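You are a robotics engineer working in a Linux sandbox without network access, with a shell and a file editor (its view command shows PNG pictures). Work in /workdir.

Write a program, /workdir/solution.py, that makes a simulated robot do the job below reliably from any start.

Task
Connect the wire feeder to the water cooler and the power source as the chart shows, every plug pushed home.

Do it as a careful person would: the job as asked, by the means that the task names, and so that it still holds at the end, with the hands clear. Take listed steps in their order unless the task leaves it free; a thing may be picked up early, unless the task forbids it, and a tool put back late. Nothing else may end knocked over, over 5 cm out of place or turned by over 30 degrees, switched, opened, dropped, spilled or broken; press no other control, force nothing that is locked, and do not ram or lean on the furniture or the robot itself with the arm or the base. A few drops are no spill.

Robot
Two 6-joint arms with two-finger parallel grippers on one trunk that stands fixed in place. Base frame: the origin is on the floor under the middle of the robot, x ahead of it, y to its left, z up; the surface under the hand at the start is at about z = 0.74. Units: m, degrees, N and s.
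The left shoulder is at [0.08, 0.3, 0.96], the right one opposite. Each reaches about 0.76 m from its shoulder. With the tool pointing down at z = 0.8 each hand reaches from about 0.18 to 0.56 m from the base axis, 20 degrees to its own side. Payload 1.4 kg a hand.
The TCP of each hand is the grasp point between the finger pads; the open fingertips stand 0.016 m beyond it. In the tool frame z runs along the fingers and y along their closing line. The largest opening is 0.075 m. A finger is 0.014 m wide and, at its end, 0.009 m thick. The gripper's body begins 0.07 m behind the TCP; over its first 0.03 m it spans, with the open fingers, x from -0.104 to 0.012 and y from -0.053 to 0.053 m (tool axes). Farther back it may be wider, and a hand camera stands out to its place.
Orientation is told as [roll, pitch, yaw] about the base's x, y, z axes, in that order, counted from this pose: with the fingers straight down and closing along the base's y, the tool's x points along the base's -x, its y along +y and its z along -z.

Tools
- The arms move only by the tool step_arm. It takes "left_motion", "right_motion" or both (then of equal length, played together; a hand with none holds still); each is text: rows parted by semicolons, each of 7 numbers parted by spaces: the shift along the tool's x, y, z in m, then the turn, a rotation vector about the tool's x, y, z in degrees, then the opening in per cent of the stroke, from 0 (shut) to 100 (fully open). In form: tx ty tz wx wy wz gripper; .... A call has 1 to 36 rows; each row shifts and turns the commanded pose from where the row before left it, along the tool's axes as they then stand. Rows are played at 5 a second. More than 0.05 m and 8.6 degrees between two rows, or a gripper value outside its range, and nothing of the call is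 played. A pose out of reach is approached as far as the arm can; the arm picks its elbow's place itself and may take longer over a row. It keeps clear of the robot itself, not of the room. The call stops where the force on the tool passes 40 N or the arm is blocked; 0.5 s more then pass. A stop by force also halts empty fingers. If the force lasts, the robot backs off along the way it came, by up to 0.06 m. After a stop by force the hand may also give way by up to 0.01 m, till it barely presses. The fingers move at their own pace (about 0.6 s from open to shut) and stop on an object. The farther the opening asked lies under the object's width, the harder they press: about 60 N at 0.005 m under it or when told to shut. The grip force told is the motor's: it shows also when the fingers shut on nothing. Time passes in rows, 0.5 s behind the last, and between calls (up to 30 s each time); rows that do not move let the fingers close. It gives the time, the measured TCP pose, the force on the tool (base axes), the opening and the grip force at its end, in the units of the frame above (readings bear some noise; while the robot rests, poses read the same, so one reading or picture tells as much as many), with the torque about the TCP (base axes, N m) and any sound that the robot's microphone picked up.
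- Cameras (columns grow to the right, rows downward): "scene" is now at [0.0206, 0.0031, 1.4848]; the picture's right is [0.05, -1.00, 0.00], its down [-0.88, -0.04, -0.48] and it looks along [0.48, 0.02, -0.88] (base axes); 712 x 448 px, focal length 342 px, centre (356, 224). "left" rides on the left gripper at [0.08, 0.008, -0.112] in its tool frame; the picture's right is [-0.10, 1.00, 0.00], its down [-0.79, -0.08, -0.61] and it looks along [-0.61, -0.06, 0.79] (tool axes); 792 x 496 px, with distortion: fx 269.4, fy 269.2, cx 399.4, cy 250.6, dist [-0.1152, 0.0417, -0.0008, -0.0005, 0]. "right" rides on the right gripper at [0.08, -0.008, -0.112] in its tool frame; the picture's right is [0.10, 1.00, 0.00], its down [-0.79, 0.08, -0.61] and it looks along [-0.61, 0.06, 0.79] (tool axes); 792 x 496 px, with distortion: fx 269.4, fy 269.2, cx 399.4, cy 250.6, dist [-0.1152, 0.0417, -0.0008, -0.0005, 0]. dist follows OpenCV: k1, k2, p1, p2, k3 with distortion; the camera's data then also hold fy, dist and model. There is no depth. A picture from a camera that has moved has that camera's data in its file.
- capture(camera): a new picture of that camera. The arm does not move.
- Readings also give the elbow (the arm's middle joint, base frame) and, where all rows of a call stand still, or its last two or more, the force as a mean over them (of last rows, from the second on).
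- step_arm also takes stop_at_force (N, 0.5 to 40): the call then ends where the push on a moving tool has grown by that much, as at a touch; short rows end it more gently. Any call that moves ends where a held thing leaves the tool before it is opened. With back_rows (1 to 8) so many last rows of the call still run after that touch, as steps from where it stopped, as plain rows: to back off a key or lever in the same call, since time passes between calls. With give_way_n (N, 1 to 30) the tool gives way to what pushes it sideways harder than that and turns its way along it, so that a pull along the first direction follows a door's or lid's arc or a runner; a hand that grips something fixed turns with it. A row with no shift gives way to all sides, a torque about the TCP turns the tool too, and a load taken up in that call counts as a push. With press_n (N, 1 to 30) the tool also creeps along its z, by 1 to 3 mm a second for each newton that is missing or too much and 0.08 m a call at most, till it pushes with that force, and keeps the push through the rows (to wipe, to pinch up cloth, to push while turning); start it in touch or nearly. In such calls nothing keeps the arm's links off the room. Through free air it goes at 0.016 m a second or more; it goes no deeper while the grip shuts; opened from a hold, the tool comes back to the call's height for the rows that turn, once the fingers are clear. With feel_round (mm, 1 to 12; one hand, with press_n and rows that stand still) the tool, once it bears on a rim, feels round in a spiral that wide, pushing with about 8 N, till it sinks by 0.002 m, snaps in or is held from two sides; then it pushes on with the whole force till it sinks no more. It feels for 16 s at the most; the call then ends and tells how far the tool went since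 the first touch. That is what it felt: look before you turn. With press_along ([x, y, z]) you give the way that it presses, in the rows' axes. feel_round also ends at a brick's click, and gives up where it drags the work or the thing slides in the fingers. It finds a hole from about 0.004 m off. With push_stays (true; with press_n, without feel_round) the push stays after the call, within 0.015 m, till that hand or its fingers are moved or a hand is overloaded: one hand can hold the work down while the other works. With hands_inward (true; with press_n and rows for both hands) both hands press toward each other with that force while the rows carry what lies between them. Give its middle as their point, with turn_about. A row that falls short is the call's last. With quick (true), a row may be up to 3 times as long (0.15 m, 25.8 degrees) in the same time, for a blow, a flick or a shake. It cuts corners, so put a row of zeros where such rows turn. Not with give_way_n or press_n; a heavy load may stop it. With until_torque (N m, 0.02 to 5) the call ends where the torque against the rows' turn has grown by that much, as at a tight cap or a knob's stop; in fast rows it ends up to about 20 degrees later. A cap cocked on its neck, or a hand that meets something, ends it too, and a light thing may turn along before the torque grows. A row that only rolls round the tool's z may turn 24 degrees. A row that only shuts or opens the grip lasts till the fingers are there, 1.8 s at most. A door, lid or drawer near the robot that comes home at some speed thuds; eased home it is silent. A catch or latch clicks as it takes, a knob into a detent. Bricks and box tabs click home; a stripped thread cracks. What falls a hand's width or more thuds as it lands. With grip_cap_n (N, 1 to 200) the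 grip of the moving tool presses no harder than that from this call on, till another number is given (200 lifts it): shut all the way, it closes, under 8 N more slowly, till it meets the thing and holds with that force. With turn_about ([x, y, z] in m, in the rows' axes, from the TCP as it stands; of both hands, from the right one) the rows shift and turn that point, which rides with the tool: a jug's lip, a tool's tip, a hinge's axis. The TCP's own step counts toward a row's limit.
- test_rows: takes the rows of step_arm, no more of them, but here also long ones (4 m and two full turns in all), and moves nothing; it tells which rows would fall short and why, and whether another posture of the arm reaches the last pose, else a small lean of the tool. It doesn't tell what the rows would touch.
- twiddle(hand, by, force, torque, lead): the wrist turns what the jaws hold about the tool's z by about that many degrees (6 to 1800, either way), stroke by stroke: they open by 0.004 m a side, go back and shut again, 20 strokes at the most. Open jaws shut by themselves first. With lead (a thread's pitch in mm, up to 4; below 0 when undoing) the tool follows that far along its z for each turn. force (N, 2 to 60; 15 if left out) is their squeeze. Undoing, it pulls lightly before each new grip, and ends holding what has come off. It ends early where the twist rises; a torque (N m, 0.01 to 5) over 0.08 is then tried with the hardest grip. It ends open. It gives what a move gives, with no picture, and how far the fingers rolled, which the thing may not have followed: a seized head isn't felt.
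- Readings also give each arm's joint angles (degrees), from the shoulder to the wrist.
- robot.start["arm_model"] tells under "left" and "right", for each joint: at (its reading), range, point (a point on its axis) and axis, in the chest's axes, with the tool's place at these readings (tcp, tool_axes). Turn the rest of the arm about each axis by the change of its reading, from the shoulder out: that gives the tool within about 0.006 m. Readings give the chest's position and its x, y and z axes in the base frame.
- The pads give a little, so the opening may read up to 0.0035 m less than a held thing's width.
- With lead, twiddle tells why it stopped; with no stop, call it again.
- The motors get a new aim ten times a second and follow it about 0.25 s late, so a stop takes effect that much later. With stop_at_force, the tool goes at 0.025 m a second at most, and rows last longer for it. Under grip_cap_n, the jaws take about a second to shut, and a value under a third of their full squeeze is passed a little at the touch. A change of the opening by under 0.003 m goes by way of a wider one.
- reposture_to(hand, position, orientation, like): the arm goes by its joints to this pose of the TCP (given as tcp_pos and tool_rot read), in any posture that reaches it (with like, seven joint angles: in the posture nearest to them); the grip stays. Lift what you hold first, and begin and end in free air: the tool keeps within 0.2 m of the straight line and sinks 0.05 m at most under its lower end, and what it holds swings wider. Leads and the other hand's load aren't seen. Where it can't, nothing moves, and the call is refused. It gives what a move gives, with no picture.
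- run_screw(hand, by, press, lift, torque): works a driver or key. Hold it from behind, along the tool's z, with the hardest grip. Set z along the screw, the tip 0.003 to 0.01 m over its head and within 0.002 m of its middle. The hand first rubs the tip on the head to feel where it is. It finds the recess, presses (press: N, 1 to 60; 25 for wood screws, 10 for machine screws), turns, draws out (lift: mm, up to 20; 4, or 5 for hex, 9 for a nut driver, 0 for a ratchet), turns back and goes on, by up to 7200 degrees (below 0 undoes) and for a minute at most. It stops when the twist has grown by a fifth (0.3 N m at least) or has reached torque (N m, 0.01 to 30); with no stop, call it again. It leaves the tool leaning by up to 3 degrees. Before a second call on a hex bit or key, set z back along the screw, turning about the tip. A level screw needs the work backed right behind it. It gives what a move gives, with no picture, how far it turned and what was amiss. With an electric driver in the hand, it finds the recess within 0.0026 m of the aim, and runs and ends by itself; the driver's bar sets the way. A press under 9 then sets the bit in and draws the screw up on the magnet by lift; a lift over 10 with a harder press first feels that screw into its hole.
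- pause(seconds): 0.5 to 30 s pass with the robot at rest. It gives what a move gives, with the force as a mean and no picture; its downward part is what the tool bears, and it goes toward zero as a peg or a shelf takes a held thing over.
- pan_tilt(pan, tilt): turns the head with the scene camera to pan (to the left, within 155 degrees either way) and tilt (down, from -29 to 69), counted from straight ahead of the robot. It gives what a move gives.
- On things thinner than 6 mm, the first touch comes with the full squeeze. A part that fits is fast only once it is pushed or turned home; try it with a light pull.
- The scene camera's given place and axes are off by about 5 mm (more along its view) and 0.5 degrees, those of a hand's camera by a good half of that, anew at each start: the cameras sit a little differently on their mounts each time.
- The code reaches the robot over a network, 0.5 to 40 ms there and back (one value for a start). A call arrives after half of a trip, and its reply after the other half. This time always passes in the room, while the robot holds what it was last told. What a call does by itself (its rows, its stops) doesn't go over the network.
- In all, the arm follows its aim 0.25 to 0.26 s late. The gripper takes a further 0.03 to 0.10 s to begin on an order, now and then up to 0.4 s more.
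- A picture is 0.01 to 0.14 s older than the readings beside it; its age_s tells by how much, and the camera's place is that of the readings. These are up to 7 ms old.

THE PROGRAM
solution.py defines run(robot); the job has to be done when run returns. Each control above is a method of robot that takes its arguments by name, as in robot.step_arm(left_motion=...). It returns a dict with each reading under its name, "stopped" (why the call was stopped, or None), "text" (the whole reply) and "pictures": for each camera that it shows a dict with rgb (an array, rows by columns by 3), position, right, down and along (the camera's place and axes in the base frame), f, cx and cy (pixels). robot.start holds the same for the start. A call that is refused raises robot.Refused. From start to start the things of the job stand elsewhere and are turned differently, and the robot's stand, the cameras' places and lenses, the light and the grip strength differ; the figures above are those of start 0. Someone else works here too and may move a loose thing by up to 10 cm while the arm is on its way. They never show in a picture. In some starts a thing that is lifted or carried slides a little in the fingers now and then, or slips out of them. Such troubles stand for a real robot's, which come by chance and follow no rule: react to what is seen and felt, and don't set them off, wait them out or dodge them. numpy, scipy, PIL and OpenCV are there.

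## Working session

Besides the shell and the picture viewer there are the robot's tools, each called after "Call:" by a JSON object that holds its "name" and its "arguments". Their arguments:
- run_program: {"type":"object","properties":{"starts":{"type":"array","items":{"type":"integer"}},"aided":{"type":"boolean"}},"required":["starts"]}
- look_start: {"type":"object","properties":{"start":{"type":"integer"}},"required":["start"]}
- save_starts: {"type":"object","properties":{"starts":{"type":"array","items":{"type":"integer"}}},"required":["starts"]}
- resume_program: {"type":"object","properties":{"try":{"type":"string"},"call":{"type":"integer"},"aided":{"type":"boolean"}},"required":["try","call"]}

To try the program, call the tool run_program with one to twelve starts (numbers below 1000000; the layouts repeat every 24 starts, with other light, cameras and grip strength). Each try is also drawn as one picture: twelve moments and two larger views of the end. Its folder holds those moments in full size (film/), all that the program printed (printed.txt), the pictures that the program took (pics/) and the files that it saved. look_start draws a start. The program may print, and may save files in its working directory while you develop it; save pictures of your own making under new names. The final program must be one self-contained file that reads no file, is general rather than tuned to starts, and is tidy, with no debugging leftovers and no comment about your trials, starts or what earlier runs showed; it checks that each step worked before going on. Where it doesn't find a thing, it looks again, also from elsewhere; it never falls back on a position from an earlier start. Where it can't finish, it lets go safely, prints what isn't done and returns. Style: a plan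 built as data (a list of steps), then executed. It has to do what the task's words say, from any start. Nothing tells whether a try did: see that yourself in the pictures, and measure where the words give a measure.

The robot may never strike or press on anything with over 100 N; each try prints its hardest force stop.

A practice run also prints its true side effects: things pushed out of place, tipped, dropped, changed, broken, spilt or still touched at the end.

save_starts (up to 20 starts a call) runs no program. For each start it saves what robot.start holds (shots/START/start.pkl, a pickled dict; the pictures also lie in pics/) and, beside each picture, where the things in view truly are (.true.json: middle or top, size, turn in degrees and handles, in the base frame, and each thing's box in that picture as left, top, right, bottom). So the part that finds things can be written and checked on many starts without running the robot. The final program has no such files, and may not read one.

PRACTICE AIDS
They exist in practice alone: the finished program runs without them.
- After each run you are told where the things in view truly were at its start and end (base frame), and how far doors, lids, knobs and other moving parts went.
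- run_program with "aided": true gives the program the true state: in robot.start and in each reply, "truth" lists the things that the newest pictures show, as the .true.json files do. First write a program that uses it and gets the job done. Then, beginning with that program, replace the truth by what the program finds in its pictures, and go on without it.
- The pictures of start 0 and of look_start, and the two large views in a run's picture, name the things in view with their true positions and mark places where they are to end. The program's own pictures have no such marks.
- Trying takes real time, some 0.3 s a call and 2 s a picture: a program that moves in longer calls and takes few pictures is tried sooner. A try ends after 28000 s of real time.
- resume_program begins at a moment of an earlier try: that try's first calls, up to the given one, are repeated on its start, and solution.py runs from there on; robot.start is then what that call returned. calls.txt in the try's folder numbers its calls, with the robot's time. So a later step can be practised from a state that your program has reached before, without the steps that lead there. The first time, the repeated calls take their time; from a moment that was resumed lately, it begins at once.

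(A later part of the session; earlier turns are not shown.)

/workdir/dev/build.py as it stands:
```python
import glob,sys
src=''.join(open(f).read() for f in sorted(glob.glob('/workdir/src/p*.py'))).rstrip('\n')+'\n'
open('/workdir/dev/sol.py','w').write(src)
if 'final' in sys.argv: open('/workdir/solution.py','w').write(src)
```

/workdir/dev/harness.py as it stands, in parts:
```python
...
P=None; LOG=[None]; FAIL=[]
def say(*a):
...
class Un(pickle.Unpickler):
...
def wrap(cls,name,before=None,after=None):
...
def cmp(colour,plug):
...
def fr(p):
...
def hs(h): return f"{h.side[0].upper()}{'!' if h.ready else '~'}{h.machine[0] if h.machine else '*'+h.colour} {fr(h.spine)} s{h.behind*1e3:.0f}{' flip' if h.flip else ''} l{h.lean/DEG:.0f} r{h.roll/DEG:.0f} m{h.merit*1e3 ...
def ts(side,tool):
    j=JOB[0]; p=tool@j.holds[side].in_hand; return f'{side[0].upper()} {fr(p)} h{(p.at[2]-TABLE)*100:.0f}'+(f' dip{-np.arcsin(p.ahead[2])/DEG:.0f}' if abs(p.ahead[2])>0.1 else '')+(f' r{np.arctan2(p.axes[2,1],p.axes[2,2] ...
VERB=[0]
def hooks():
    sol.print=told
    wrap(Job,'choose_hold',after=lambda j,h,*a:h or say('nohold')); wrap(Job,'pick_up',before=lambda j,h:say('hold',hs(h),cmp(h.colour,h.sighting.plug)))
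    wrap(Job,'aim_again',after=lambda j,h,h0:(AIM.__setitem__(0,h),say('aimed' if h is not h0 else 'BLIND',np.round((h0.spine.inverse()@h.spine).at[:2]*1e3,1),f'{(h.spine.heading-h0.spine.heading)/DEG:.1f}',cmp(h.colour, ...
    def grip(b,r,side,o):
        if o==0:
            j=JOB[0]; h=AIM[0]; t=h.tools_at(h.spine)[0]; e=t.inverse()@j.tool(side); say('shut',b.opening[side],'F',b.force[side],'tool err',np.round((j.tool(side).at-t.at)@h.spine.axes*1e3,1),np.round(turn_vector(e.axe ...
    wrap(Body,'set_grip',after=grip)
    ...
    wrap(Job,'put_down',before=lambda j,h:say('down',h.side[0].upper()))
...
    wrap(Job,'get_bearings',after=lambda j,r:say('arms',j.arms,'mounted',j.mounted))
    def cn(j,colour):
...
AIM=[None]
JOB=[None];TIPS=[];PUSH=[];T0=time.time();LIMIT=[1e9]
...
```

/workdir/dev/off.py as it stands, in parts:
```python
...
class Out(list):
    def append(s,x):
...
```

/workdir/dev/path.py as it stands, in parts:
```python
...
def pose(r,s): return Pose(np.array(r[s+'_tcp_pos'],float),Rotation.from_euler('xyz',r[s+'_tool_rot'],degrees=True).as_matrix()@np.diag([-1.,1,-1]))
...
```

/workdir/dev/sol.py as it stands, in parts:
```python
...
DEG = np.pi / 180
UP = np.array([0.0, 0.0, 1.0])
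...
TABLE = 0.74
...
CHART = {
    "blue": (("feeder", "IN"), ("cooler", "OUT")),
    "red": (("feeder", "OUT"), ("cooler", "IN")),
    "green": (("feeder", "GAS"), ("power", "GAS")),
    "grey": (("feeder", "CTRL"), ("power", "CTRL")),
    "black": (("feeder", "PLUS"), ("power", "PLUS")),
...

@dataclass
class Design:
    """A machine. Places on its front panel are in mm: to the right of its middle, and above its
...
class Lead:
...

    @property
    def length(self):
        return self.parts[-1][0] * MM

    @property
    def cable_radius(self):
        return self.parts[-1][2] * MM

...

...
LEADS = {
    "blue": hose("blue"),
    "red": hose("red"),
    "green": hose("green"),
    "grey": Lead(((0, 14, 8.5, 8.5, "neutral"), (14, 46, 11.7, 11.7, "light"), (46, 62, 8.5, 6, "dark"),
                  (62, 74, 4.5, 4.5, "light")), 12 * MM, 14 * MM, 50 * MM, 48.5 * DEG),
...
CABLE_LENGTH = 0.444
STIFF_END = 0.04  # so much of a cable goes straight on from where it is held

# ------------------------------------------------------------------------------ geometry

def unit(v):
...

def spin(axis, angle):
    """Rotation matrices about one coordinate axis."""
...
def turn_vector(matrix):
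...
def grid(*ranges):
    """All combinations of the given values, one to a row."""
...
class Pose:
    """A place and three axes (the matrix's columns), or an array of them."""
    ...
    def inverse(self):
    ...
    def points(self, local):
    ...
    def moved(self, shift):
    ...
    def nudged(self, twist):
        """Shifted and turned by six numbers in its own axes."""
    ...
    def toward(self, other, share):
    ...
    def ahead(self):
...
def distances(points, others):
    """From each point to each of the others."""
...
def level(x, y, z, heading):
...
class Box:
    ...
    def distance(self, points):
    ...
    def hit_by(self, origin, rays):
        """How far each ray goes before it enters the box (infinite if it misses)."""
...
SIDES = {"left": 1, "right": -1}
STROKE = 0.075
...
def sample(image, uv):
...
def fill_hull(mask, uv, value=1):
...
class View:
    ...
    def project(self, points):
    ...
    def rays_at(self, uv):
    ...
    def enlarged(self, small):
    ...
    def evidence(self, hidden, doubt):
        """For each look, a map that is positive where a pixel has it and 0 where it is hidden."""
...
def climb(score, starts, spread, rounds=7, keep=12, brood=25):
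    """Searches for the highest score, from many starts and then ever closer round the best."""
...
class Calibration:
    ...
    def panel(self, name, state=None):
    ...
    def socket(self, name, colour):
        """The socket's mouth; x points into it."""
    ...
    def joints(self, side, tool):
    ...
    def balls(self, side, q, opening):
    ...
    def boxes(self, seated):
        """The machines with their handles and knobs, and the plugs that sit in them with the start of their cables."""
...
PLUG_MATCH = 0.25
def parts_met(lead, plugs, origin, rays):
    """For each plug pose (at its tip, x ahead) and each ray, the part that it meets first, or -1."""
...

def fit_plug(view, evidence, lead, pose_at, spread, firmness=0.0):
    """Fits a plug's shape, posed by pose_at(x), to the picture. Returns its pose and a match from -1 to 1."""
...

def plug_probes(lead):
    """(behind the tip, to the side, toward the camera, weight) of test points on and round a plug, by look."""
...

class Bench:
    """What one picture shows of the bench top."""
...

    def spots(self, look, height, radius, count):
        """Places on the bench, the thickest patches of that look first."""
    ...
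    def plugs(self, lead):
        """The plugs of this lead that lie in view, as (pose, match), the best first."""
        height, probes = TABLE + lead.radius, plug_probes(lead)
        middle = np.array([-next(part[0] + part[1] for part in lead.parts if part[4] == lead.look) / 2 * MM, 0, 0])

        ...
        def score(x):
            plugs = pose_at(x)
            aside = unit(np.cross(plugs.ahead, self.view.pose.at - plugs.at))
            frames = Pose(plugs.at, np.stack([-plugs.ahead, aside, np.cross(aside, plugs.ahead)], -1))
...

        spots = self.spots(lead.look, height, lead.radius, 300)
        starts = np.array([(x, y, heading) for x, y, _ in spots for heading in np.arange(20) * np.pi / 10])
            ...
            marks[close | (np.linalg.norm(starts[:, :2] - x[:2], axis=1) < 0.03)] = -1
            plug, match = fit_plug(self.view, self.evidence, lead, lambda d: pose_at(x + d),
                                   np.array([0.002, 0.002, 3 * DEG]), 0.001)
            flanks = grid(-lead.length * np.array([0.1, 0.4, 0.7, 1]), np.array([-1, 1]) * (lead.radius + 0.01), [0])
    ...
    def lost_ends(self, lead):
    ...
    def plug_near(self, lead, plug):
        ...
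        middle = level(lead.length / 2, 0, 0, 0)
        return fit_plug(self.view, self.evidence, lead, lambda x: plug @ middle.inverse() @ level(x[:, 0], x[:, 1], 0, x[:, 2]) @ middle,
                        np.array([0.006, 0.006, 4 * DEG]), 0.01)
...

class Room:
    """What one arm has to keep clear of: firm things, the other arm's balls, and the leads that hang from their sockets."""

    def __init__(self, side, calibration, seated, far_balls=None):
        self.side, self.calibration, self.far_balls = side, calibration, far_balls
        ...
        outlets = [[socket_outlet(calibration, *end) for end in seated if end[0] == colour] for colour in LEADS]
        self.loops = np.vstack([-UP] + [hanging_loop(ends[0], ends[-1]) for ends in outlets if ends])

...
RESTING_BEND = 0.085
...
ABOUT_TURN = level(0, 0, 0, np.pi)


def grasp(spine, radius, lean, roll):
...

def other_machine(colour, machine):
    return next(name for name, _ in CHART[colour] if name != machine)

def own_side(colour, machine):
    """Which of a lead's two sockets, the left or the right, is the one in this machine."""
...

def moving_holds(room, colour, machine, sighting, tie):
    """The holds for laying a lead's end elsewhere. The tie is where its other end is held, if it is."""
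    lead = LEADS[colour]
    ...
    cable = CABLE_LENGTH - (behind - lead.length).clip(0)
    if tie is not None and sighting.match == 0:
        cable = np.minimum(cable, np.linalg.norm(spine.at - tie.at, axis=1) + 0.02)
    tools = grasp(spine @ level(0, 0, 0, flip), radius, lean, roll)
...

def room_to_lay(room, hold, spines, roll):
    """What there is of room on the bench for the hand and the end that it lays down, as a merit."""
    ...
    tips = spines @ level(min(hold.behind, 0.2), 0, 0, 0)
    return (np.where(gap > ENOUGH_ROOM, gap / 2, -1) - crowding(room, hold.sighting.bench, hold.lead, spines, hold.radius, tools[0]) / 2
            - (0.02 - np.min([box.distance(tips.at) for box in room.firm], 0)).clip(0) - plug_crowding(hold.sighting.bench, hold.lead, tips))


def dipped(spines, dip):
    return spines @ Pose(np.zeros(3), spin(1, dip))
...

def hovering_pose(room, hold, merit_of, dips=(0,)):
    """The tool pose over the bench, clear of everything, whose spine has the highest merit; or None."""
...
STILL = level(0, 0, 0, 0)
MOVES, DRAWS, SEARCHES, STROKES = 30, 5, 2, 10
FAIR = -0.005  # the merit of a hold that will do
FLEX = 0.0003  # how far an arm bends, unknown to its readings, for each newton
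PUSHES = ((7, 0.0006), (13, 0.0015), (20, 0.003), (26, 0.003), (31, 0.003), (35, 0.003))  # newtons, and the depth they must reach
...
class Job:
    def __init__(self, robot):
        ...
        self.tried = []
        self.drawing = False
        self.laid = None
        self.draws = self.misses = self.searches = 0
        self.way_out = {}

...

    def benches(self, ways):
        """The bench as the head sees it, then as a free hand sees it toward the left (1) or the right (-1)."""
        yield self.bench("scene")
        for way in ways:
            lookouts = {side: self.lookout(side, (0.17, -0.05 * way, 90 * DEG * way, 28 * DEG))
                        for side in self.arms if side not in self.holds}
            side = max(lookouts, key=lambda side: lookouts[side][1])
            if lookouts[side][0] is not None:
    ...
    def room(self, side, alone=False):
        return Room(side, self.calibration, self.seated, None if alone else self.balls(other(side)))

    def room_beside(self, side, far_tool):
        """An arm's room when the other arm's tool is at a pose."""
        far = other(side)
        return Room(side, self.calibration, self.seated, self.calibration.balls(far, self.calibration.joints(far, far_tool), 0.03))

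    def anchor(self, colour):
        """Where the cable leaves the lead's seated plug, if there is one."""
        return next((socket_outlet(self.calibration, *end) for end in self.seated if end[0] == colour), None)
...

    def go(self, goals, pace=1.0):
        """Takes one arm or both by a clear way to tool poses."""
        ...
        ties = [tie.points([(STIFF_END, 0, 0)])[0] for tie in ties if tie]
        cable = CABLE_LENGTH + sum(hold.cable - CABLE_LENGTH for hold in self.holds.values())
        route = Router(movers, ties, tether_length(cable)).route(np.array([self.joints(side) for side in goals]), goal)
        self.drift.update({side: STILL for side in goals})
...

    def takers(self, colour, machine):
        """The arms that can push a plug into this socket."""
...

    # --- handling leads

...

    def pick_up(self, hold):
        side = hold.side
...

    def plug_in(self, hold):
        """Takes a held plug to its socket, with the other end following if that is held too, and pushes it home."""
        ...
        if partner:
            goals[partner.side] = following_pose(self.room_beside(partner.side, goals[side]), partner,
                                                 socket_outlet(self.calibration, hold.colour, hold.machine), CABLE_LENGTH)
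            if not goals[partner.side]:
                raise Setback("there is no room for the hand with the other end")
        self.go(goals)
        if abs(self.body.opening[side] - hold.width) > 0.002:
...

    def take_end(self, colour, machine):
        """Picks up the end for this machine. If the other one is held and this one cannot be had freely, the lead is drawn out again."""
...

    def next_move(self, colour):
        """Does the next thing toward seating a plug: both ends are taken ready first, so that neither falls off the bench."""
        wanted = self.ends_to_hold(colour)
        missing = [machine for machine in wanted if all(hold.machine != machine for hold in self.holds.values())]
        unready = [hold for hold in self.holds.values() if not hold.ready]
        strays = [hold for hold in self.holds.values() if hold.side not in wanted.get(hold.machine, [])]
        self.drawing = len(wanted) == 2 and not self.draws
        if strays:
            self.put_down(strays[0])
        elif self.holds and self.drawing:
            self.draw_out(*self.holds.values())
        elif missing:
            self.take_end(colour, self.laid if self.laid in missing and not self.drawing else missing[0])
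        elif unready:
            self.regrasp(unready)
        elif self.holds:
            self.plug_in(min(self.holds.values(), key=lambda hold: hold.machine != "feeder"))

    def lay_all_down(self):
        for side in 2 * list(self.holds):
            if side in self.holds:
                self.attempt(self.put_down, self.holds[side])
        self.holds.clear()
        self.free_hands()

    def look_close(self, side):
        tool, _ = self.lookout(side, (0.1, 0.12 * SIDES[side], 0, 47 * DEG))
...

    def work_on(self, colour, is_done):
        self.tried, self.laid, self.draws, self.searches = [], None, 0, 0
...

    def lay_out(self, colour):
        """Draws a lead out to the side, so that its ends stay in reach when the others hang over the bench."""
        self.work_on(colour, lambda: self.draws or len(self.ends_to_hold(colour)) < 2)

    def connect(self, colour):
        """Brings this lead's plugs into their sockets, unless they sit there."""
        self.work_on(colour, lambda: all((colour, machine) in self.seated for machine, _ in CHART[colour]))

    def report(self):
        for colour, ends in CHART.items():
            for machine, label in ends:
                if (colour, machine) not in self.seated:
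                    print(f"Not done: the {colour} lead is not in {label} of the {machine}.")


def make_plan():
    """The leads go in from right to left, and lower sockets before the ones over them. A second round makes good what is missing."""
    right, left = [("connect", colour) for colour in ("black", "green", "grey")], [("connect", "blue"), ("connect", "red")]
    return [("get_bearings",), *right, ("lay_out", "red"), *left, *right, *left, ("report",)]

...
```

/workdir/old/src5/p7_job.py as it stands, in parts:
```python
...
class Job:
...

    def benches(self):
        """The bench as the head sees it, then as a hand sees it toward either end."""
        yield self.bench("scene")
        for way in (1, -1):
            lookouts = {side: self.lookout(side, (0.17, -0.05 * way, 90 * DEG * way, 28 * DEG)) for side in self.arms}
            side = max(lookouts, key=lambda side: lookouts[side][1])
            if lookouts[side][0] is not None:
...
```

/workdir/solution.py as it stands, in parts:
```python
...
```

```bash
cd /workdir; cat > /tmp/e3.py <<'EOF'
import sys; sys.path.insert(0,'dev'); from ed import Ed
e=Ed('p4')
e.cut("def fit_plug(","def plug_probes(",'''def fit_plug(sights, lead, pose_at, spread, firmness=0.0, rounds=8):
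    """Fits a plug's shape, posed by pose_at(x), to pictures. Returns its pose and a match from -1 to 1."""
    guess = pose_at(np.zeros((1, len(spread))))[0]
    matchers = [sight.matcher(lead, guess, 2 * spread[1] + 0.002) for sight in sights]

    def match(x):
        return np.mean([matcher(pose_at(x)) for matcher in matchers], 0)

    best, _ = climb(lambda x: match(x) - firmness * np.square(x / spread).sum(1), np.zeros(len(spread)), spread,
                    rounds=rounds, keep=5, brood=14)
    return pose_at(best[None])[0], float(match(best[None])[0])


def fit_hanging(sights, lead, guess, doubt):
    """The same for a plug in the air, whose place is known but for so much doubt."""
    middle = level(lead.length / 2, 0, 0, 0)

    def pose_at(x):
        return (guess @ middle.inverse()).nudged(np.insert(x, 3, 0, axis=1)) @ middle

    def score(x):
        return sum(sight.resembles(lead, pose_at(x)) for sight in sights) - np.square(x[:, :3] / doubt) @ [4, 1, 1]

    across = np.arange(-doubt, doubt, 0.004)
    starts = grid(across[::3] / 2, across, across, [0], [0])
    rough, _ = climb(score, starts, [0.003, 0.003, 0.003, 2 * DEG, 2 * DEG], rounds=5)
    return fit_plug(sights, lead, lambda x: pose_at(rough + x), np.array([0.004, 0.003, 0.004, 4 * DEG, 4 * DEG]), 0.002, 12)


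''')
e.cut("class Bench:","    def spots(",'''class Sight:
    """What one picture shows where it is not hidden."""

    def __init__(self, view, hidden=0):
        self.view = view
        self.evidence = view.evidence((view.robot | hidden) > 0, 0.5)

    def shows(self, look, points):
        """From -1 to 1: whether these points have that look; 0 where they cannot be seen."""
        uv, inside = self.view.project(points)
        return 2 * sample(self.evidence[look], uv) * inside

    def spill(self, look, points):
        """From 0 to 1: whether that look, or one like it, goes on at these points beside a lead."""
        return sample(self.view.looks["neutral" if look in ("dark", "light") else look], self.view.project(points)[0])

    def resembles(self, lead, plugs):
        """A quick and rough measure of how much there seems to be a plug at these poses."""
        aside = unit(np.cross(plugs.ahead, self.view.pose.at - plugs.at))
        frames = Pose(plugs.at, np.stack([-plugs.ahead, aside, np.cross(aside, plugs.ahead)], -1))
        return sum(self.shows(look, frames.points(at[:, :3])) @ at[:, 3] for look, at in plug_probes(lead).items())

    def matcher(self, lead, guess, slack):
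        """A function that tells from -1 to 1 how well plugs at poses near the guess match the picture."""
        view, room = self.view, lead.radius + slack
        near = np.zeros(view.robot.shape, np.uint8)
        fill_hull(near, view.project(guess.points(grid((-lead.length - 0.016, 0.008), (-room, room), (-room, room))))[0])
        rows, columns = np.nonzero(near)
        if len(rows) < 20:
            return lambda plugs: np.zeros(len(plugs.at))
        pick = RANDOM.integers(len(rows), size=2500)
        uv = np.column_stack([columns[pick], rows[pick]]) + RANDOM.uniform(-0.5, 0.5, (len(pick), 2))
        rays = view.rays_at(uv)
        gains = np.array([sample(self.evidence[part[4]], uv) for part in lead.parts] + [np.zeros(len(uv))])
        area = max(1, (parts_met(lead, guess[None], view.pose.at, rays) >= 0).sum())
        return lambda plugs: 2 * gains[parts_met(lead, plugs, view.pose.at, rays), np.arange(len(uv))].sum(1) / area


class Bench(Sight):
    """What one picture shows of the bench top."""

    def __init__(self, view, calibration, seated=()):
        rays = view.rays(2)
        reach = (TABLE + 0.015 - view.pose.at[2]) / np.minimum(rays[..., 2], -1e-3)
        cooler = calibration.panel("cooler")
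        zones = Box(cooler, (-0.40, -0.98, -0.1), (-0.02, WALL, 0.1)), Box(cooler, (-0.1, -0.76, -0.1), (0.16, WALL, 0.1))
        hidden = np.all([zone.distance(view.pose.at + rays * reach[..., None]) > 0 for zone in zones], 0)
        for box in calibration.boxes(seated):
            hidden |= box.hit_by(view.pose.at, rays) < reach
        super().__init__(view, view.enlarged(hidden))
        self.found = {}

''')
e.sub("        height, probes = TABLE + lead.radius, plug_probes(lead)\n","        height = TABLE + lead.radius\n")
e.cut("            plugs = pose_at(x)\n            aside","        spots = self.spots(lead.look, height","            return self.resembles(lead, pose_at(x))\n\n")
e.sub('''fit_plug(self.view, self.evidence, lead, lambda d: pose_at(x + d),
                                   np.array([0.002, 0.002, 3 * DEG]), 0.001)''','''fit_plug([self], lead, lambda d: pose_at(x + d), np.array([0.002, 0.002, 3 * DEG]), 0.001)''')
e.sub("return fit_plug(self.view, self.evidence, lead, lambda x: plug @","return fit_plug([self], lead, lambda x: plug @")

e=Ed('p5')
e.sub('''    def __init__(self, side, calibration, seated, far_balls=None):''','''    def __init__(self, side, calibration, seated, far_balls=None, far_lead=-UP):''')
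e.sub("self.loops = np.vstack([-UP] + [hanging","self.loops = np.vstack([far_lead] + [hanging")
e.sub('''class Room:
''','''def dangling(outlets, length):
    """Poses, with x onward, along a cable that hangs free from an outlet. The first index counts along it."""
    lengths = np.linspace(0, length, 31).reshape((-1,) + (1,) * outlets.heading.ndim)
    slant = np.arccos(np.clip(-outlets.ahead[..., 2], -1, 1)) * np.exp(-lengths / BEND_LENGTH)
    steps = np.stack([np.sin(slant), 0 * slant, -np.cos(slant)], -1) * length / 30
    return Pose(outlets.at, spin(2, outlets.heading)) @ Pose(np.cumsum(steps, 0) - (steps + steps[0]) / 2, spin(1, np.pi / 2 - slant))


class Room:
''')
e=Ed('p1')
e.sub('''from where it is held
''','''from where it is held
BEND_LENGTH = 0.105  # along so much of a hanging cable its slant falls to a third
''')

e=Ed('p6')
e.sub('''HANGING_REACH, HANGING_DROP = 0.18, 0.45  # where the other end hangs when a lead is held level by one plug
ABOUT_TURN = level(0, 0, 0, np.pi)
''','''ABOUT_TURN = level(0, 0, 0, np.pi)
DOWNWARD = Pose(np.zeros(3), spin(1, np.pi / 2))
''')
e.sub('''    @property
    def load(self):''','''    @property
    def hanging_length(self):
        return self.cable + self.lead.length

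    @property
    def load(self):''')
e.cut("@dataclass\nclass Place:","def other_machine(","")
e.cut("def dipped(","def hovering_pose(",'''def place_to_lay(hold, room, taker, anchor):
    """Where to lay a held end so that the taker (a room) can then hold its plug ready: the spine and the roll; or None.

    That is near its station or, if the lead's other plug sits in its socket (the anchor), near its resting curve.
    """
    lead, bench, calibration = hold.lead, hold.sighting.bench, room.calibration
    wanted = station(calibration, hold.side) @ level(-hold.behind, 0, 0, 0)
    if anchor:
        wanted = resting_curve(calibration, hold.colour, other_machine(hold.colour, hold.machine), hold.cable - 0.02)
    dx, dy, swing = grid(np.arange(-0.3, 0.081, 0.02), np.arange(-0.16, 0.161, 0.02), np.arange(-60, 61, 10) * DEG).T
    spines = wanted @ level(dx, dy, TABLE + hold.radius - wanted.at[2], swing)
    plugs = spines @ level(min(hold.behind, 0.2), 0, 0, 0)
    grips = plugs @ level(-lead.hold_at, 0, 0, 0)
    roll, ease = room.least_turn((0, -20, 20), lambda roll: hold.tools_at(spines, roll)[0])
    merit = (-0.06 * np.abs(dx) - 0.04 * np.abs(dy) - 0.012 * np.abs(swing) + ease
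             - 0.4 * (off_the_bench(calibration, plugs.at) + off_the_bench(calibration, spines.at))
             - 0.3 * (0.03 - np.linalg.norm(spines.at - hold.spine.at, axis=1)).clip(0)
             - 0.3 * (0.04 - room.across_to_loops(grips, np.arange(-0.14, 0, 0.04))).clip(0)
             - 0.6 * (0.035 - room.across_to_loops(grips, np.arange(-0.02, 0.061, 0.02))).clip(0))
    if anchor:
        ties = [outlet.points([(STIFF_END, 0, 0)])[..., 0, :] for outlet in (hold.outlet(spines), anchor)]
        merit -= np.linalg.norm(ties[0] - ties[1], axis=-1) > tether_length(hold.cable)
    keep = np.argsort(0.012 * RANDOM.uniform(size=len(merit)) - merit)[:600]
    spines, plugs, grips, roll = spines[keep], plugs[keep], grips[keep], roll[keep]
    tools = grasp(grips, lead.radius, lead.lean, 0.0)
    merit = (merit[keep] + room_to_lay(room, hold, spines, roll) - crowding(room, bench, lead, grips, lead.radius, tools[0])
             + room_to_grasp(taker, tools, lead.radius).clip(-0.03)
             - 0.02 * bench.clutter(lead, plugs, grid(np.arange(-0.16, 0.01, 0.02), np.arange(-0.03, 0.031, 0.006))))
    best = np.argmax(merit)
    return (spines[best], roll[best]) if merit[best] > -0.5 else None


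''')
e.cut("def hovering_pose(",None,'''def holding_pose(room, hold, outlets, merit):
    """The tool pose, with room and at ease, that puts a held end's outlet at the best of these poses."""
    tools = outlets @ hold.outlet(hold.in_hand).inverse()
    merit = merit + np.minimum(room.leeway(room.calibration.joints(room.side, tools)), 0.04) - ~room.reaches(tools)
    keep = np.argsort(-merit)[:600]
    merit = merit[keep] + room_to_hover(room, hold, tools[keep])
    if merit.max() < -0.5:
        raise Setback(f"there is no room for the {room.side} hand with its end")
    return tools[keep[np.argmax(merit)]]


def following_pose(room, hold, far):
    """Where a hand can hold its end at ease while the cable runs to it from a far outlet."""
    back, left, height, heading = grid(np.arange(0.1, 0.29, 0.02), np.arange(-0.66, 0.61, 0.02), (0.07, 0.1, 0.13, 0.16),
                                       np.arange(-120, 121, 10) * DEG).T
    spines = room.calibration.front @ level(-back, left, TABLE + height - SOCKET_ROW, heading)
    own = hold.outlet(spines)
    chord = own.at - far.at
    leaving, arriving = (wrapped(heading - np.arctan2(chord[:, 1], chord[:, 0])) for heading in (far.heading, spines.heading))
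    at_ease = 0.95 * hold.cable * (1 - (2 * leaving ** 2 - leaving * arriving + 2 * arriving ** 2) / 30)
    stretch = np.linalg.norm(chord + STIFF_END * (own.ahead - far.ahead), axis=1) - tether_length(hold.cable)
    merit = (-0.3 * np.abs(np.linalg.norm(chord, axis=1) - at_ease) - (stretch > -0.005) - 0.1 * height
             - 0.012 * (leaving ** 2 + leaving * arriving + arriving ** 2) - 0.2 * off_the_bench(room.calibration, spines.at))
    keep = np.argsort(-merit)[:12000]
    return holding_pose(room, hold, own[keep], merit[keep])


def attitudes(dips):
    """Poses at the origin whose x points every way at these dips (degrees), with every roll about it."""
    heading, dip, roll = grid(np.arange(0, 360, 15), dips, np.arange(0, 360, 15)).T * DEG
    return Pose(np.zeros(3), spin(2, heading) @ spin(1, dip) @ spin(0, roll))


def taking_poses(lead, plugs):
    """The tool poses by which a hand comes up to a hanging plug from the side of its z, ending where it holds it ready."""
    return [plugs @ Pose(np.array([-up, 0, out]), spin(1, swing)) @ nominal_plug(lead).inverse()
            for up, out, swing in ((0.04, 0.08, 20 * DEG), (0.015, 0.045, 7 * DEG), (0, 0, 0))]


def room_to_take(room, lead, plugs):
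    return np.min([room.clearance_at(tools, 0.05) for tools in taking_poses(lead, plugs)], 0).clip(max=0.04)


def facing(room, lead, plug):
    """A hanging plug, rolled about its axis so that its z points to the side from which a hand can best take it."""
    plugs = plug @ Pose(np.zeros(3), spin(0, np.arange(-180, 180, 4) * DEG))
    gap = room_to_take(room, lead, plugs)
    if gap.max() < ENOUGH_ROOM:
        raise Setback("the hanging plug is out of reach")
    return plugs[np.argmax(gap)]


def hanging_spot(room, lead):
    """Where a plug is best hung up for this arm to take it: over the middle of the bench, and facing the hand."""
    way, front = SIDES[room.side], room.calibration.front
    back, aside, heading = grid(np.arange(0.11, 0.22, 0.02), np.arange(-0.1, 0.3, 0.03), np.arange(40, 150, 5) * DEG).T
    plugs = front @ level(-back, way * aside, TABLE + 0.14 - SOCKET_ROW, 0)
    plugs = level(*plugs.at.T, way * heading) @ DOWNWARD
    merit = (room_to_take(room, lead, plugs) + distances(plugs.at, room.loops).min(1).clip(max=0.05)
             - 0.1 * np.abs(back - 0.17) - 0.1 * np.abs(plugs.at[:, 1]) + RANDOM.uniform(0, 0.003, len(back)))
    return plugs[np.argmax(merit)]


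def hoisting_pose(room, hold, spot):
    """Where a hand holds its end so that the other plug hangs at a spot, with the cable bending away from the hand that is to
    take it there. If this hand keeps its hold, the two holds are to twist the cable little."""
    outlets = attitudes((0, 20, 40, 60, 75))
    outlets = outlets.moved(spot.at - dangling(outlets, hold.hanging_length).at[-1])
    sideways = outlets.ahead * [1, 1, 0]
    merit = 0.015 * (sideways @ spot.axes[:, 2]).clip(max=0) - 0.01 * np.linalg.norm(sideways, axis=1)
    if hold.ready:
        hand_side = outlets.heading - np.arctan2(outlets.axes[:, 2, 1], outlets.axes[:, 2, 2])
        merit += 0.01 * SIDES[hold.side] * wrapped(hand_side - np.pi)
    return holding_pose(room, hold, outlets, merit)


def leaving_pose(room, hold, outlet, spot):
    """Where a hand first hoists a lead, if loops lie over it on its way to the spot: short of them. Else None."""
    front = room.calibration.front
    held, wanted = (front.inverse() @ outlet).at[1], (front.inverse() @ spot).at[1]
    way = np.sign(held - wanted)
    loops = way * front.inverse().points(room.loops[1:])[:, 1]
    between = loops[(loops > way * wanted) & (loops < way * held)]
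    if len(between) == 0:
        return None
    outlets, beyond = attitudes((0, 20, 40, 60, 75)), between.max() - way * wanted + 0.07
    beyond = beyond + RANDOM.uniform(0, 0.15, len(outlets.at))
    tips = spot.at - 0.05 * UP + way * beyond[:, None] * front.axes[:, 1]
    outlets = outlets.moved(tips - dangling(outlets, hold.hanging_length).at[-1])
    return holding_pose(room, hold, outlets, 0.01 * outlets.ahead @ outlet.ahead - 0.1 * beyond)


def spread_pose(room, hold, spot, cable):
    """Where a hand holds its end when the lead sags between both hands, high over a spot."""
    inward = -SIDES[hold.side] * room.calibration.front.axes[:, 1]
    outlets = attitudes((0, 20, 40, 60)).moved(spot.at + 0.27 * UP - 0.38 * cable * inward)
    return holding_pose(room, hold, outlets, 0.04 * outlets.ahead @ unit(inward - 0.7 * UP))


def releasing_pose(room, hold, far, cable):
    """Where a hand can let go of its end so that it hangs still from a far outlet."""
    end = dangling(far, cable - 0.015)[-1]
    outlets = attitudes((-30, -45, -60, -75, -89))
    outlets = outlets.moved(end.at + 0.06 * (-end.ahead - outlets.ahead))
    return holding_pose(room, hold, outlets, -0.05 * outlets.ahead @ end.ahead)
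''')
e=Ed('p1')
e.sub('''def spin(axis''','''def wrapped(angle):
    return (angle + np.pi) % (2 * np.pi) - np.pi


def spin(axis''')
EOF
python3 /tmp/e3.py
```

```text
(no output)
```

```bash
cd /workdir; cat > /tmp/e4.py <<'EOF'
import sys; sys.path.insert(0,'dev'); from ed import Ed
e=Ed('p6')
e.sub('''def own_side(''','''def machine_for(colour, side):
    return next(machine for machine, _ in CHART[colour] if own_side(colour, machine) == side)


def own_side(''')
e.sub('def room_to_lay(room, hold, spines, roll):','def room_to_lay(room, bench, hold, spines, roll):')
e.sub("crowding(room, hold.sighting.bench, hold.lead, spines","crowding(room, bench, hold.lead, spines")
e.sub("plug_crowding(hold.sighting.bench, hold.lead, tips)","plug_crowding(bench, hold.lead, tips)")
e.sub("def place_to_lay(hold, room, taker, anchor):","def place_to_lay(room, bench, hold, taker, anchor):")
e.sub("the spine and the roll; or None.","the spine and the roll.")
e.sub("lead, bench, calibration = hold.lead, hold.sighting.bench, room.calibration","lead, calibration = hold.lead, room.calibration")
e.sub("room_to_lay(room, hold, spines, roll) -","room_to_lay(room, bench, hold, spines, roll) -")
e.sub('''    return (spines[best], roll[best]) if merit[best] > -0.5 else None
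''','''    if merit[best] < -0.5:
        raise Setback("there is no place to lay it down")
    return spines[best], roll[best]
''')
e.sub("def moving_holds(room, colour, machine, sighting, tie):","def moving_holds(room, colour, machine, sighting, anchor):")
e.sub('"""The holds for laying a lead\'s end elsewhere. The tie is where its other end is held, if it is."""','"""The holds for hoisting a lead or for laying its end elsewhere."""')
e.sub("if tie is not None and sighting.match == 0:","if anchor and sighting.match == 0:")
e.sub("spine.at - tie.at, axis=1)","spine.at - anchor.at, axis=1)")
e=Ed('p7')
e.sub("MOVES, DRAWS, SEARCHES, STROKES = 30, 5, 2, 10\nFAIR = -0.005  # the merit of a hold that will do\n","MOVES, SEARCHES, STROKES = 20, 2, 10\n")
e.sub('''        self.drawing = False
        self.laid = None
        self.draws = self.misses = self.searches = 0
''','''        self.misses = self.searches = 0
''')
e.sub('''    def benches(self, ways):
        """The bench as the head sees it, then as a free hand sees it toward the left (1) or the right (-1)."""
        yield self.bench("scene")
        for way in ways:
            lookouts = {side: self.lookout(side, (0.17, -0.05 * way, 90 * DEG * way, 28 * DEG))
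                        for side in self.arms if side not in self.holds}
''','''    def benches(self):
        """The bench as the head sees it, then as a hand sees it toward the left and toward the right."""
        yield self.bench("scene")
        for way in SIDES.values():
            lookouts = {side: self.lookout(side, (0.17, -0.05 * way, 90 * DEG * way, 28 * DEG)) for side in self.arms}
''')
e.sub('''        return Room(side, self.calibration, self.seated, None if alone else self.balls(other(side)))
''','''        far = other(side)
        if alone:
            return Room(side, self.calibration, self.seated)
        return Room(side, self.calibration, self.seated, self.balls(far), self.hanging(far).at if list(self.holds) == [far] else -UP)
''')
e.sub('''    def go(self, goals, pace=1.0):''','''    def hanging(self, side):
        """Poses along the lead that hangs from this hand, down to the tip of its other plug."""
        return dangling(self.outlet(side), self.holds[side].hanging_length)

    @property
    def cable(self):
        """How much cable there is between the hands, or between one hand and the other plug."""
        return CABLE_LENGTH + sum(hold.cable - CABLE_LENGTH for hold in self.holds.values())

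    def go(self, goals, pace=1.0):''')
e.sub('''        cable = CABLE_LENGTH + sum(hold.cable - CABLE_LENGTH for hold in self.holds.values())
        route = Router(movers, ties, tether_length(cable))''','''        route = Router(movers, ties, tether_length(self.cable))''')
e.cut("    def takers(self","    # --- handling leads",'''    def open_machines(self, colour):
        return [machine for machine, _ in CHART[colour] if (colour, machine) not in self.seated]

    def free_ends(self, bench, colour):
        """The sightings of a lead's ends that are in no socket."""
        lead, anchor = LEADS[colour], self.anchor(colour)
        ends = bench.ends(lead)
        if anchor:
            ends = [end for end in ends if 0.15 < np.linalg.norm((end.plug.at - anchor.at)[:2]) < CABLE_LENGTH + lead.length + 0.01]
            return (ends or sorted(bench.lost_ends(lead), key=lambda end: -np.linalg.norm(end.plug.at - anchor.at)))[:1]
        if len(ends) < 2:
            ends += [lost for lost in bench.lost_ends(lead) if all(np.linalg.norm(lost.plug.at - end.plug.at) > 0.2 for end in ends)]
        return ends[:2]

    def holds_in_view(self, bench, colour):
        anchor, holds = self.anchor(colour), []
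        for end in self.free_ends(bench, colour):
            for side in self.arms:
                room, machine = self.room(side), self.open_machines(colour)[0] if anchor else machine_for(colour, side)
                holds += moving_holds(room, colour, machine, end, anchor)
                if anchor and end.match > 0 and side == own_side(colour, machine):
                    holds += ready_holds(room, colour, machine, end)
        return holds

    def worth(self, hold):
        """A hold's merit, less something if it is like one that has been tried, if its plug is in doubt or if it is the other arm's end."""
        alike = sum((side, ready) == (hold.side, hold.ready) and np.linalg.norm(at - hold.spine.at) < 0.025 for side, ready, at in self.tried)
        inward = max(-SIDES[hold.side] * hold.spine.ahead @ self.calibration.panel("feeder").axes[:, 1], 0)
        return hold.merit - 0.008 * alike ** 2 - (alike > 2) - 0.04 * max(0.5 - hold.sighting.match, 0) - 0.008 * inward

    def choose_hold(self, colour):
        """The best hold on a lead that lies on the bench; or None. While no plug of it can be had, the hands look too."""
        best = None
        for bench in self.benches():
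            holds = [hold for hold in self.holds_in_view(bench, colour) if self.worth(hold) > -0.3]
            best = max(filter(None, [best, *holds]), key=self.worth, default=None)
            if best and best.sighting.match > 0:
                break
        return best

''')
e.cut("    def pick_up(self","    def plug_in(",'''    def close_on(self, hold, plug):
        """Shuts the fingers on a lead whose plug is at this pose, and notes how it then lies between them."""
        self.body.set_grip(hold.side, 0)
        width = self.body.opening[hold.side]
        if not -0.0045 < width - 2 * hold.radius < 0.002:
            raise Setback("the fingers did not close on it alone")
        plug = self.tool(hold.side).inverse() @ plug
        plug = Pose(plug.at * [1, 0, 1], spin(1, np.arctan2(plug.ahead[0], plug.ahead[2]) - np.pi / 2))
        self.holds[hold.side], self.misses = replace(hold, plug=plug, width=width), 0

    def pick_up(self, colour):
        hold = self.choose_hold(colour)
        if not hold:
            self.searches += 1
            raise Setback(f"the {colour} lead is not in view and in reach")
        side = hold.side
        self.tried.append((side, hold.ready, hold.spine.at))
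        self.body.grip[side] = open_for(hold.radius)
        self.go({side: hold.tools_at(hold.spine)[1]})
        hold = self.aim_again(hold)
        too_high = self.touch_down(side, *hold.tools_at(hold.spine))
        self.close_on(replace(hold, ready=hold.ready and too_high < 0.0075), hold.spine @ level(hold.behind, 0, 0, 0))
        self.back_away()

    def put_down(self, hold):
        taker = self.room(own_side(hold.colour, hold.machine), alone=True)
        tool, above = hold.tools_at(*place_to_lay(self.room(hold.side), self.bench("scene"), hold, taker, self.anchor(hold.colour)))
        self.go({hold.side: above}, pace=0.5)
        self.touch_down(hold.side, tool.toward(above, 0.04), above)
        del self.holds[hold.side]

    def hoist(self, hold):
        """Lifts a lead by its held end till it hangs free. What lies on it slides off."""
        room, spot = self.room(hold.side), hanging_spot(self.room(other(hold.side), alone=True), hold.lead)
        for tool in filter(None, (leaving_pose(room, hold, self.outlet(hold.side), spot), hoisting_pose(room, hold, spot))):
            self.go({hold.side: tool}, pace=0.5)

    def spread(self):
        """Brings both hands to where the lead sags between them, high over the bench."""
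        middle = self.calibration.front @ level(-0.18, -self.calibration.front.at[1], 0.36, 0)
        self.go({side: spread_pose(self.room(side, alone=True), hold, middle, self.cable) for side, hold in self.holds.items()})

    def let_go(self, hold):
        """Of two held ends, lets this one hang from the other."""
        side, keeper = hold.side, self.holds[other(hold.side)]
        high = hoisting_pose(self.room(keeper.side, alone=True), keeper, hanging_spot(self.room(side, alone=True), hold.lead))
        low = releasing_pose(self.room_beside(side, high), hold, keeper.outlet(high @ keeper.in_hand), self.cable)
        self.spread()
        self.go({keeper.side: high, side: low})
        del self.holds[side]
        self.body.set_grip(side, STROKE)
        self.glide(side, low.moved(0.07 * (low @ hold.in_hand).axes[:, 2]))

    def take_hanging(self, far):
        """Takes the plug that hangs from the other hand's hold, ready for its socket. It is seen anew from each pose on the way."""
        side, lead = other(far.side), far.lead
        self.body.grip[side] = STROKE
        plug, sights = facing(self.room(side), lead, self.hanging(far.side)[-1]), []
        self.go({side: taking_poses(lead, plug)[0]})
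        for stage, doubt in enumerate((0.06, 0.015, 0.005)):
            sights.append(Sight(self.view(side)))
            plug, match = fit_hanging(sights, lead, plug, doubt)
            if match < PLUG_MATCH:
                raise Setback("the plug does not hang where it should")
            plug = plug if stage else facing(self.room(side), lead, plug)
            self.way_out[side], *nearer = taking_poses(lead, plug)
            self.settle(side, nearer[min(stage, 1)])
        self.close_on(replace(far, side=side, machine=machine_for(far.colour, side), behind=lead.hold_at, radius=lead.radius,
                              flip=0, lean=lead.lean, roll=0, cable=CABLE_LENGTH, ready=True), plug)
        del self.way_out[side]

''')
e.sub('''            goals[partner.side] = following_pose(self.room_beside(partner.side, goals[side]), partner,
                                                 socket_outlet(self.calibration, hold.colour, hold.machine), CABLE_LENGTH)
            if not goals[partner.side]:
                raise Setback("there is no room for the hand with the other end")
''','''            goals[partner.side] = following_pose(self.room_beside(partner.side, goals[side]), partner,
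                                                 socket_outlet(self.calibration, hold.colour, hold.machine))
            self.spread()
''')
e.cut("    def take_end(self","    def look_close(",'''    def next_move(self, colour):
        """Does the next thing toward seating a lead. Both plugs are taken ready first, so that neither end falls off the bench."""
        holds = sorted(self.holds.values(), key=lambda hold: (hold.ready, hold.machine != "feeder"))
        if not holds:
            self.pick_up(colour)
        elif len(holds) == len(self.open_machines(colour)) and holds[0].ready:
            self.plug_in(holds[0])
        elif len(holds) == 2:
            self.let_go(holds[0])
            self.take_hanging(holds[1])
        elif self.anchor(colour) or self.misses > 2:
            self.put_down(holds[0])
        else:
            self.misses += 1 if holds[0].sighting.match > 0 else 3
            self.hoist(holds[0])
            self.take_hanging(holds[0])

    def lay_all_down(self):
        for side in 2 * list(self.holds):
            if side in self.holds:
                self.attempt(self.let_go if len(self.holds) == 2 else self.put_down, self.holds[side])
        self.holds.clear()
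        self.free_hands()

''')
e.cut("    def work_on(self","    def report(",'''    def lay_out(self, colour):
        """Lays one end of a lead out to the side, where it stays in reach when the other leads hang over the bench."""
        self.tried = []
        for _ in range(0 if self.anchor(colour) else 3):
            if not self.holds:
                self.attempt(self.pick_up, colour)
        if self.holds:
            self.attempt(self.hoist, *self.holds.values())
        self.lay_all_down()

    def connect(self, colour):
        """Brings this lead's plugs into their sockets, unless they sit there."""
        self.tried, self.searches = [], 0
        for _ in range(MOVES):
            if self.searches < SEARCHES and self.open_machines(colour):
                self.attempt(self.next_move, colour)
        self.lay_all_down()

''')
e.cut("        for colour, ends in CHART.items():\n            for machine, label","def make_plan",'''        for colour, ends in CHART.items():
            for machine in self.open_machines(colour):
                print(f"Not done: the {colour} lead is not in {dict(ends)[machine]} of the {machine}.")


''')
e=Ed('p6')
e.sub('''def spread_pose(room, hold, spot, cable):
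    """Where a hand holds its end when the lead sags between both hands, high over a spot."""''','''def spread_pose(room, hold, middle, cable):
    """Where a hand holds its end when the lead sags between both hands, on either side of a middle."""''')
e.sub("moved(spot.at + 0.27 * UP - 0.38 * cable * inward)","moved(middle.at - 0.38 * cable * inward)")
e=Ed('dev/harness.py')
e.sub("wrap(Job,'pick_up',before=lambda j,h:say('hold',hs(h),cmp(h.colour,h.sighting.plug)))","wrap(Job,'choose_hold',after=lambda j,h,*a:h and say('hold',hs(h),cmp(h.colour,h.sighting.plug)))")
e.sub("        if o==0:\n","        if o==0 and AIM[0]:\n")
e.sub("    wrap(Job,'draw_out',before=lambda j,h:say('hoist',h.side[0].upper()))\n","""    wrap(Job,'hoist',before=lambda j,h:say('hoist',h.side[0].upper()))
    wrap(Job,'let_go',before=lambda j,h:say('letgo',h.side[0].upper()))
    wrap(Job,'take_hanging',before=lambda j,h:(AIM.__setitem__(0,None),say('take',other(h.side)[0].upper())),after=lambda j,r,h:say('taken',j.body.opening[other(h.side)],np.round((nominal_plug(h.lead).inverse()@j.holds[other(h.side)].plug).at*1e3,1)))
    ofit=sol.fit_hanging
    def fh(sights,lead,guess,doubt):
        plug,m=ofit(sights,lead,guess,doubt); colour=[c for c in LEADS if LEADS[c] is lead][0]; d=guess.inverse()@plug; mid=level(-lead.length/2,0,0,0)
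        say('fit',len(sights),'m%.2f'%m,'moved',np.round((mid.inverse()@d@mid).at*1e3,1),np.round(turn_vector(d.axes)[1:]/DEG,1),'tilt %.1f'%(np.arccos(-plug.ahead[2])/DEG),cmp(colour,plug))
        pickle.dump((colour,guess,plug,sights[-1].view.pose,sights[-1].view.camera,JOB[0].calibration.mount,JOB[0].tool(sights[-1].view.camera)),open(f'fit_{P.n:03d}.pkl','wb')); return plug,m
    sol.fit_hanging=fh
""")
e.sub("""f'{side[0].upper()} {fr(p)} h{(p.at[2]-TABLE)*100:.0f}'+(f' dip{-np.arcsin(p.ahead[2])/DEG:.0f}' if abs(p.ahead[2])>0.1 else '')""","""f'{side[0].upper()} {fr(p)} h{(p.at[2]-TABLE)*100:.0f}'+(f' dip{-np.arcsin(np.clip(p.ahead[2],-1,1))/DEG:.0f}' if abs(p.ahead[2])>0.1 else '')""")
EOF
python3 /tmp/e4.py; python3 dev/build.py; python3 -c "
import sys; sys.path.insert(0,'dev'); import sol"; python3 -m pyflakes dev/sol.py 2>&1 | head
```

```text
python3.13: No module named pyflakes
```

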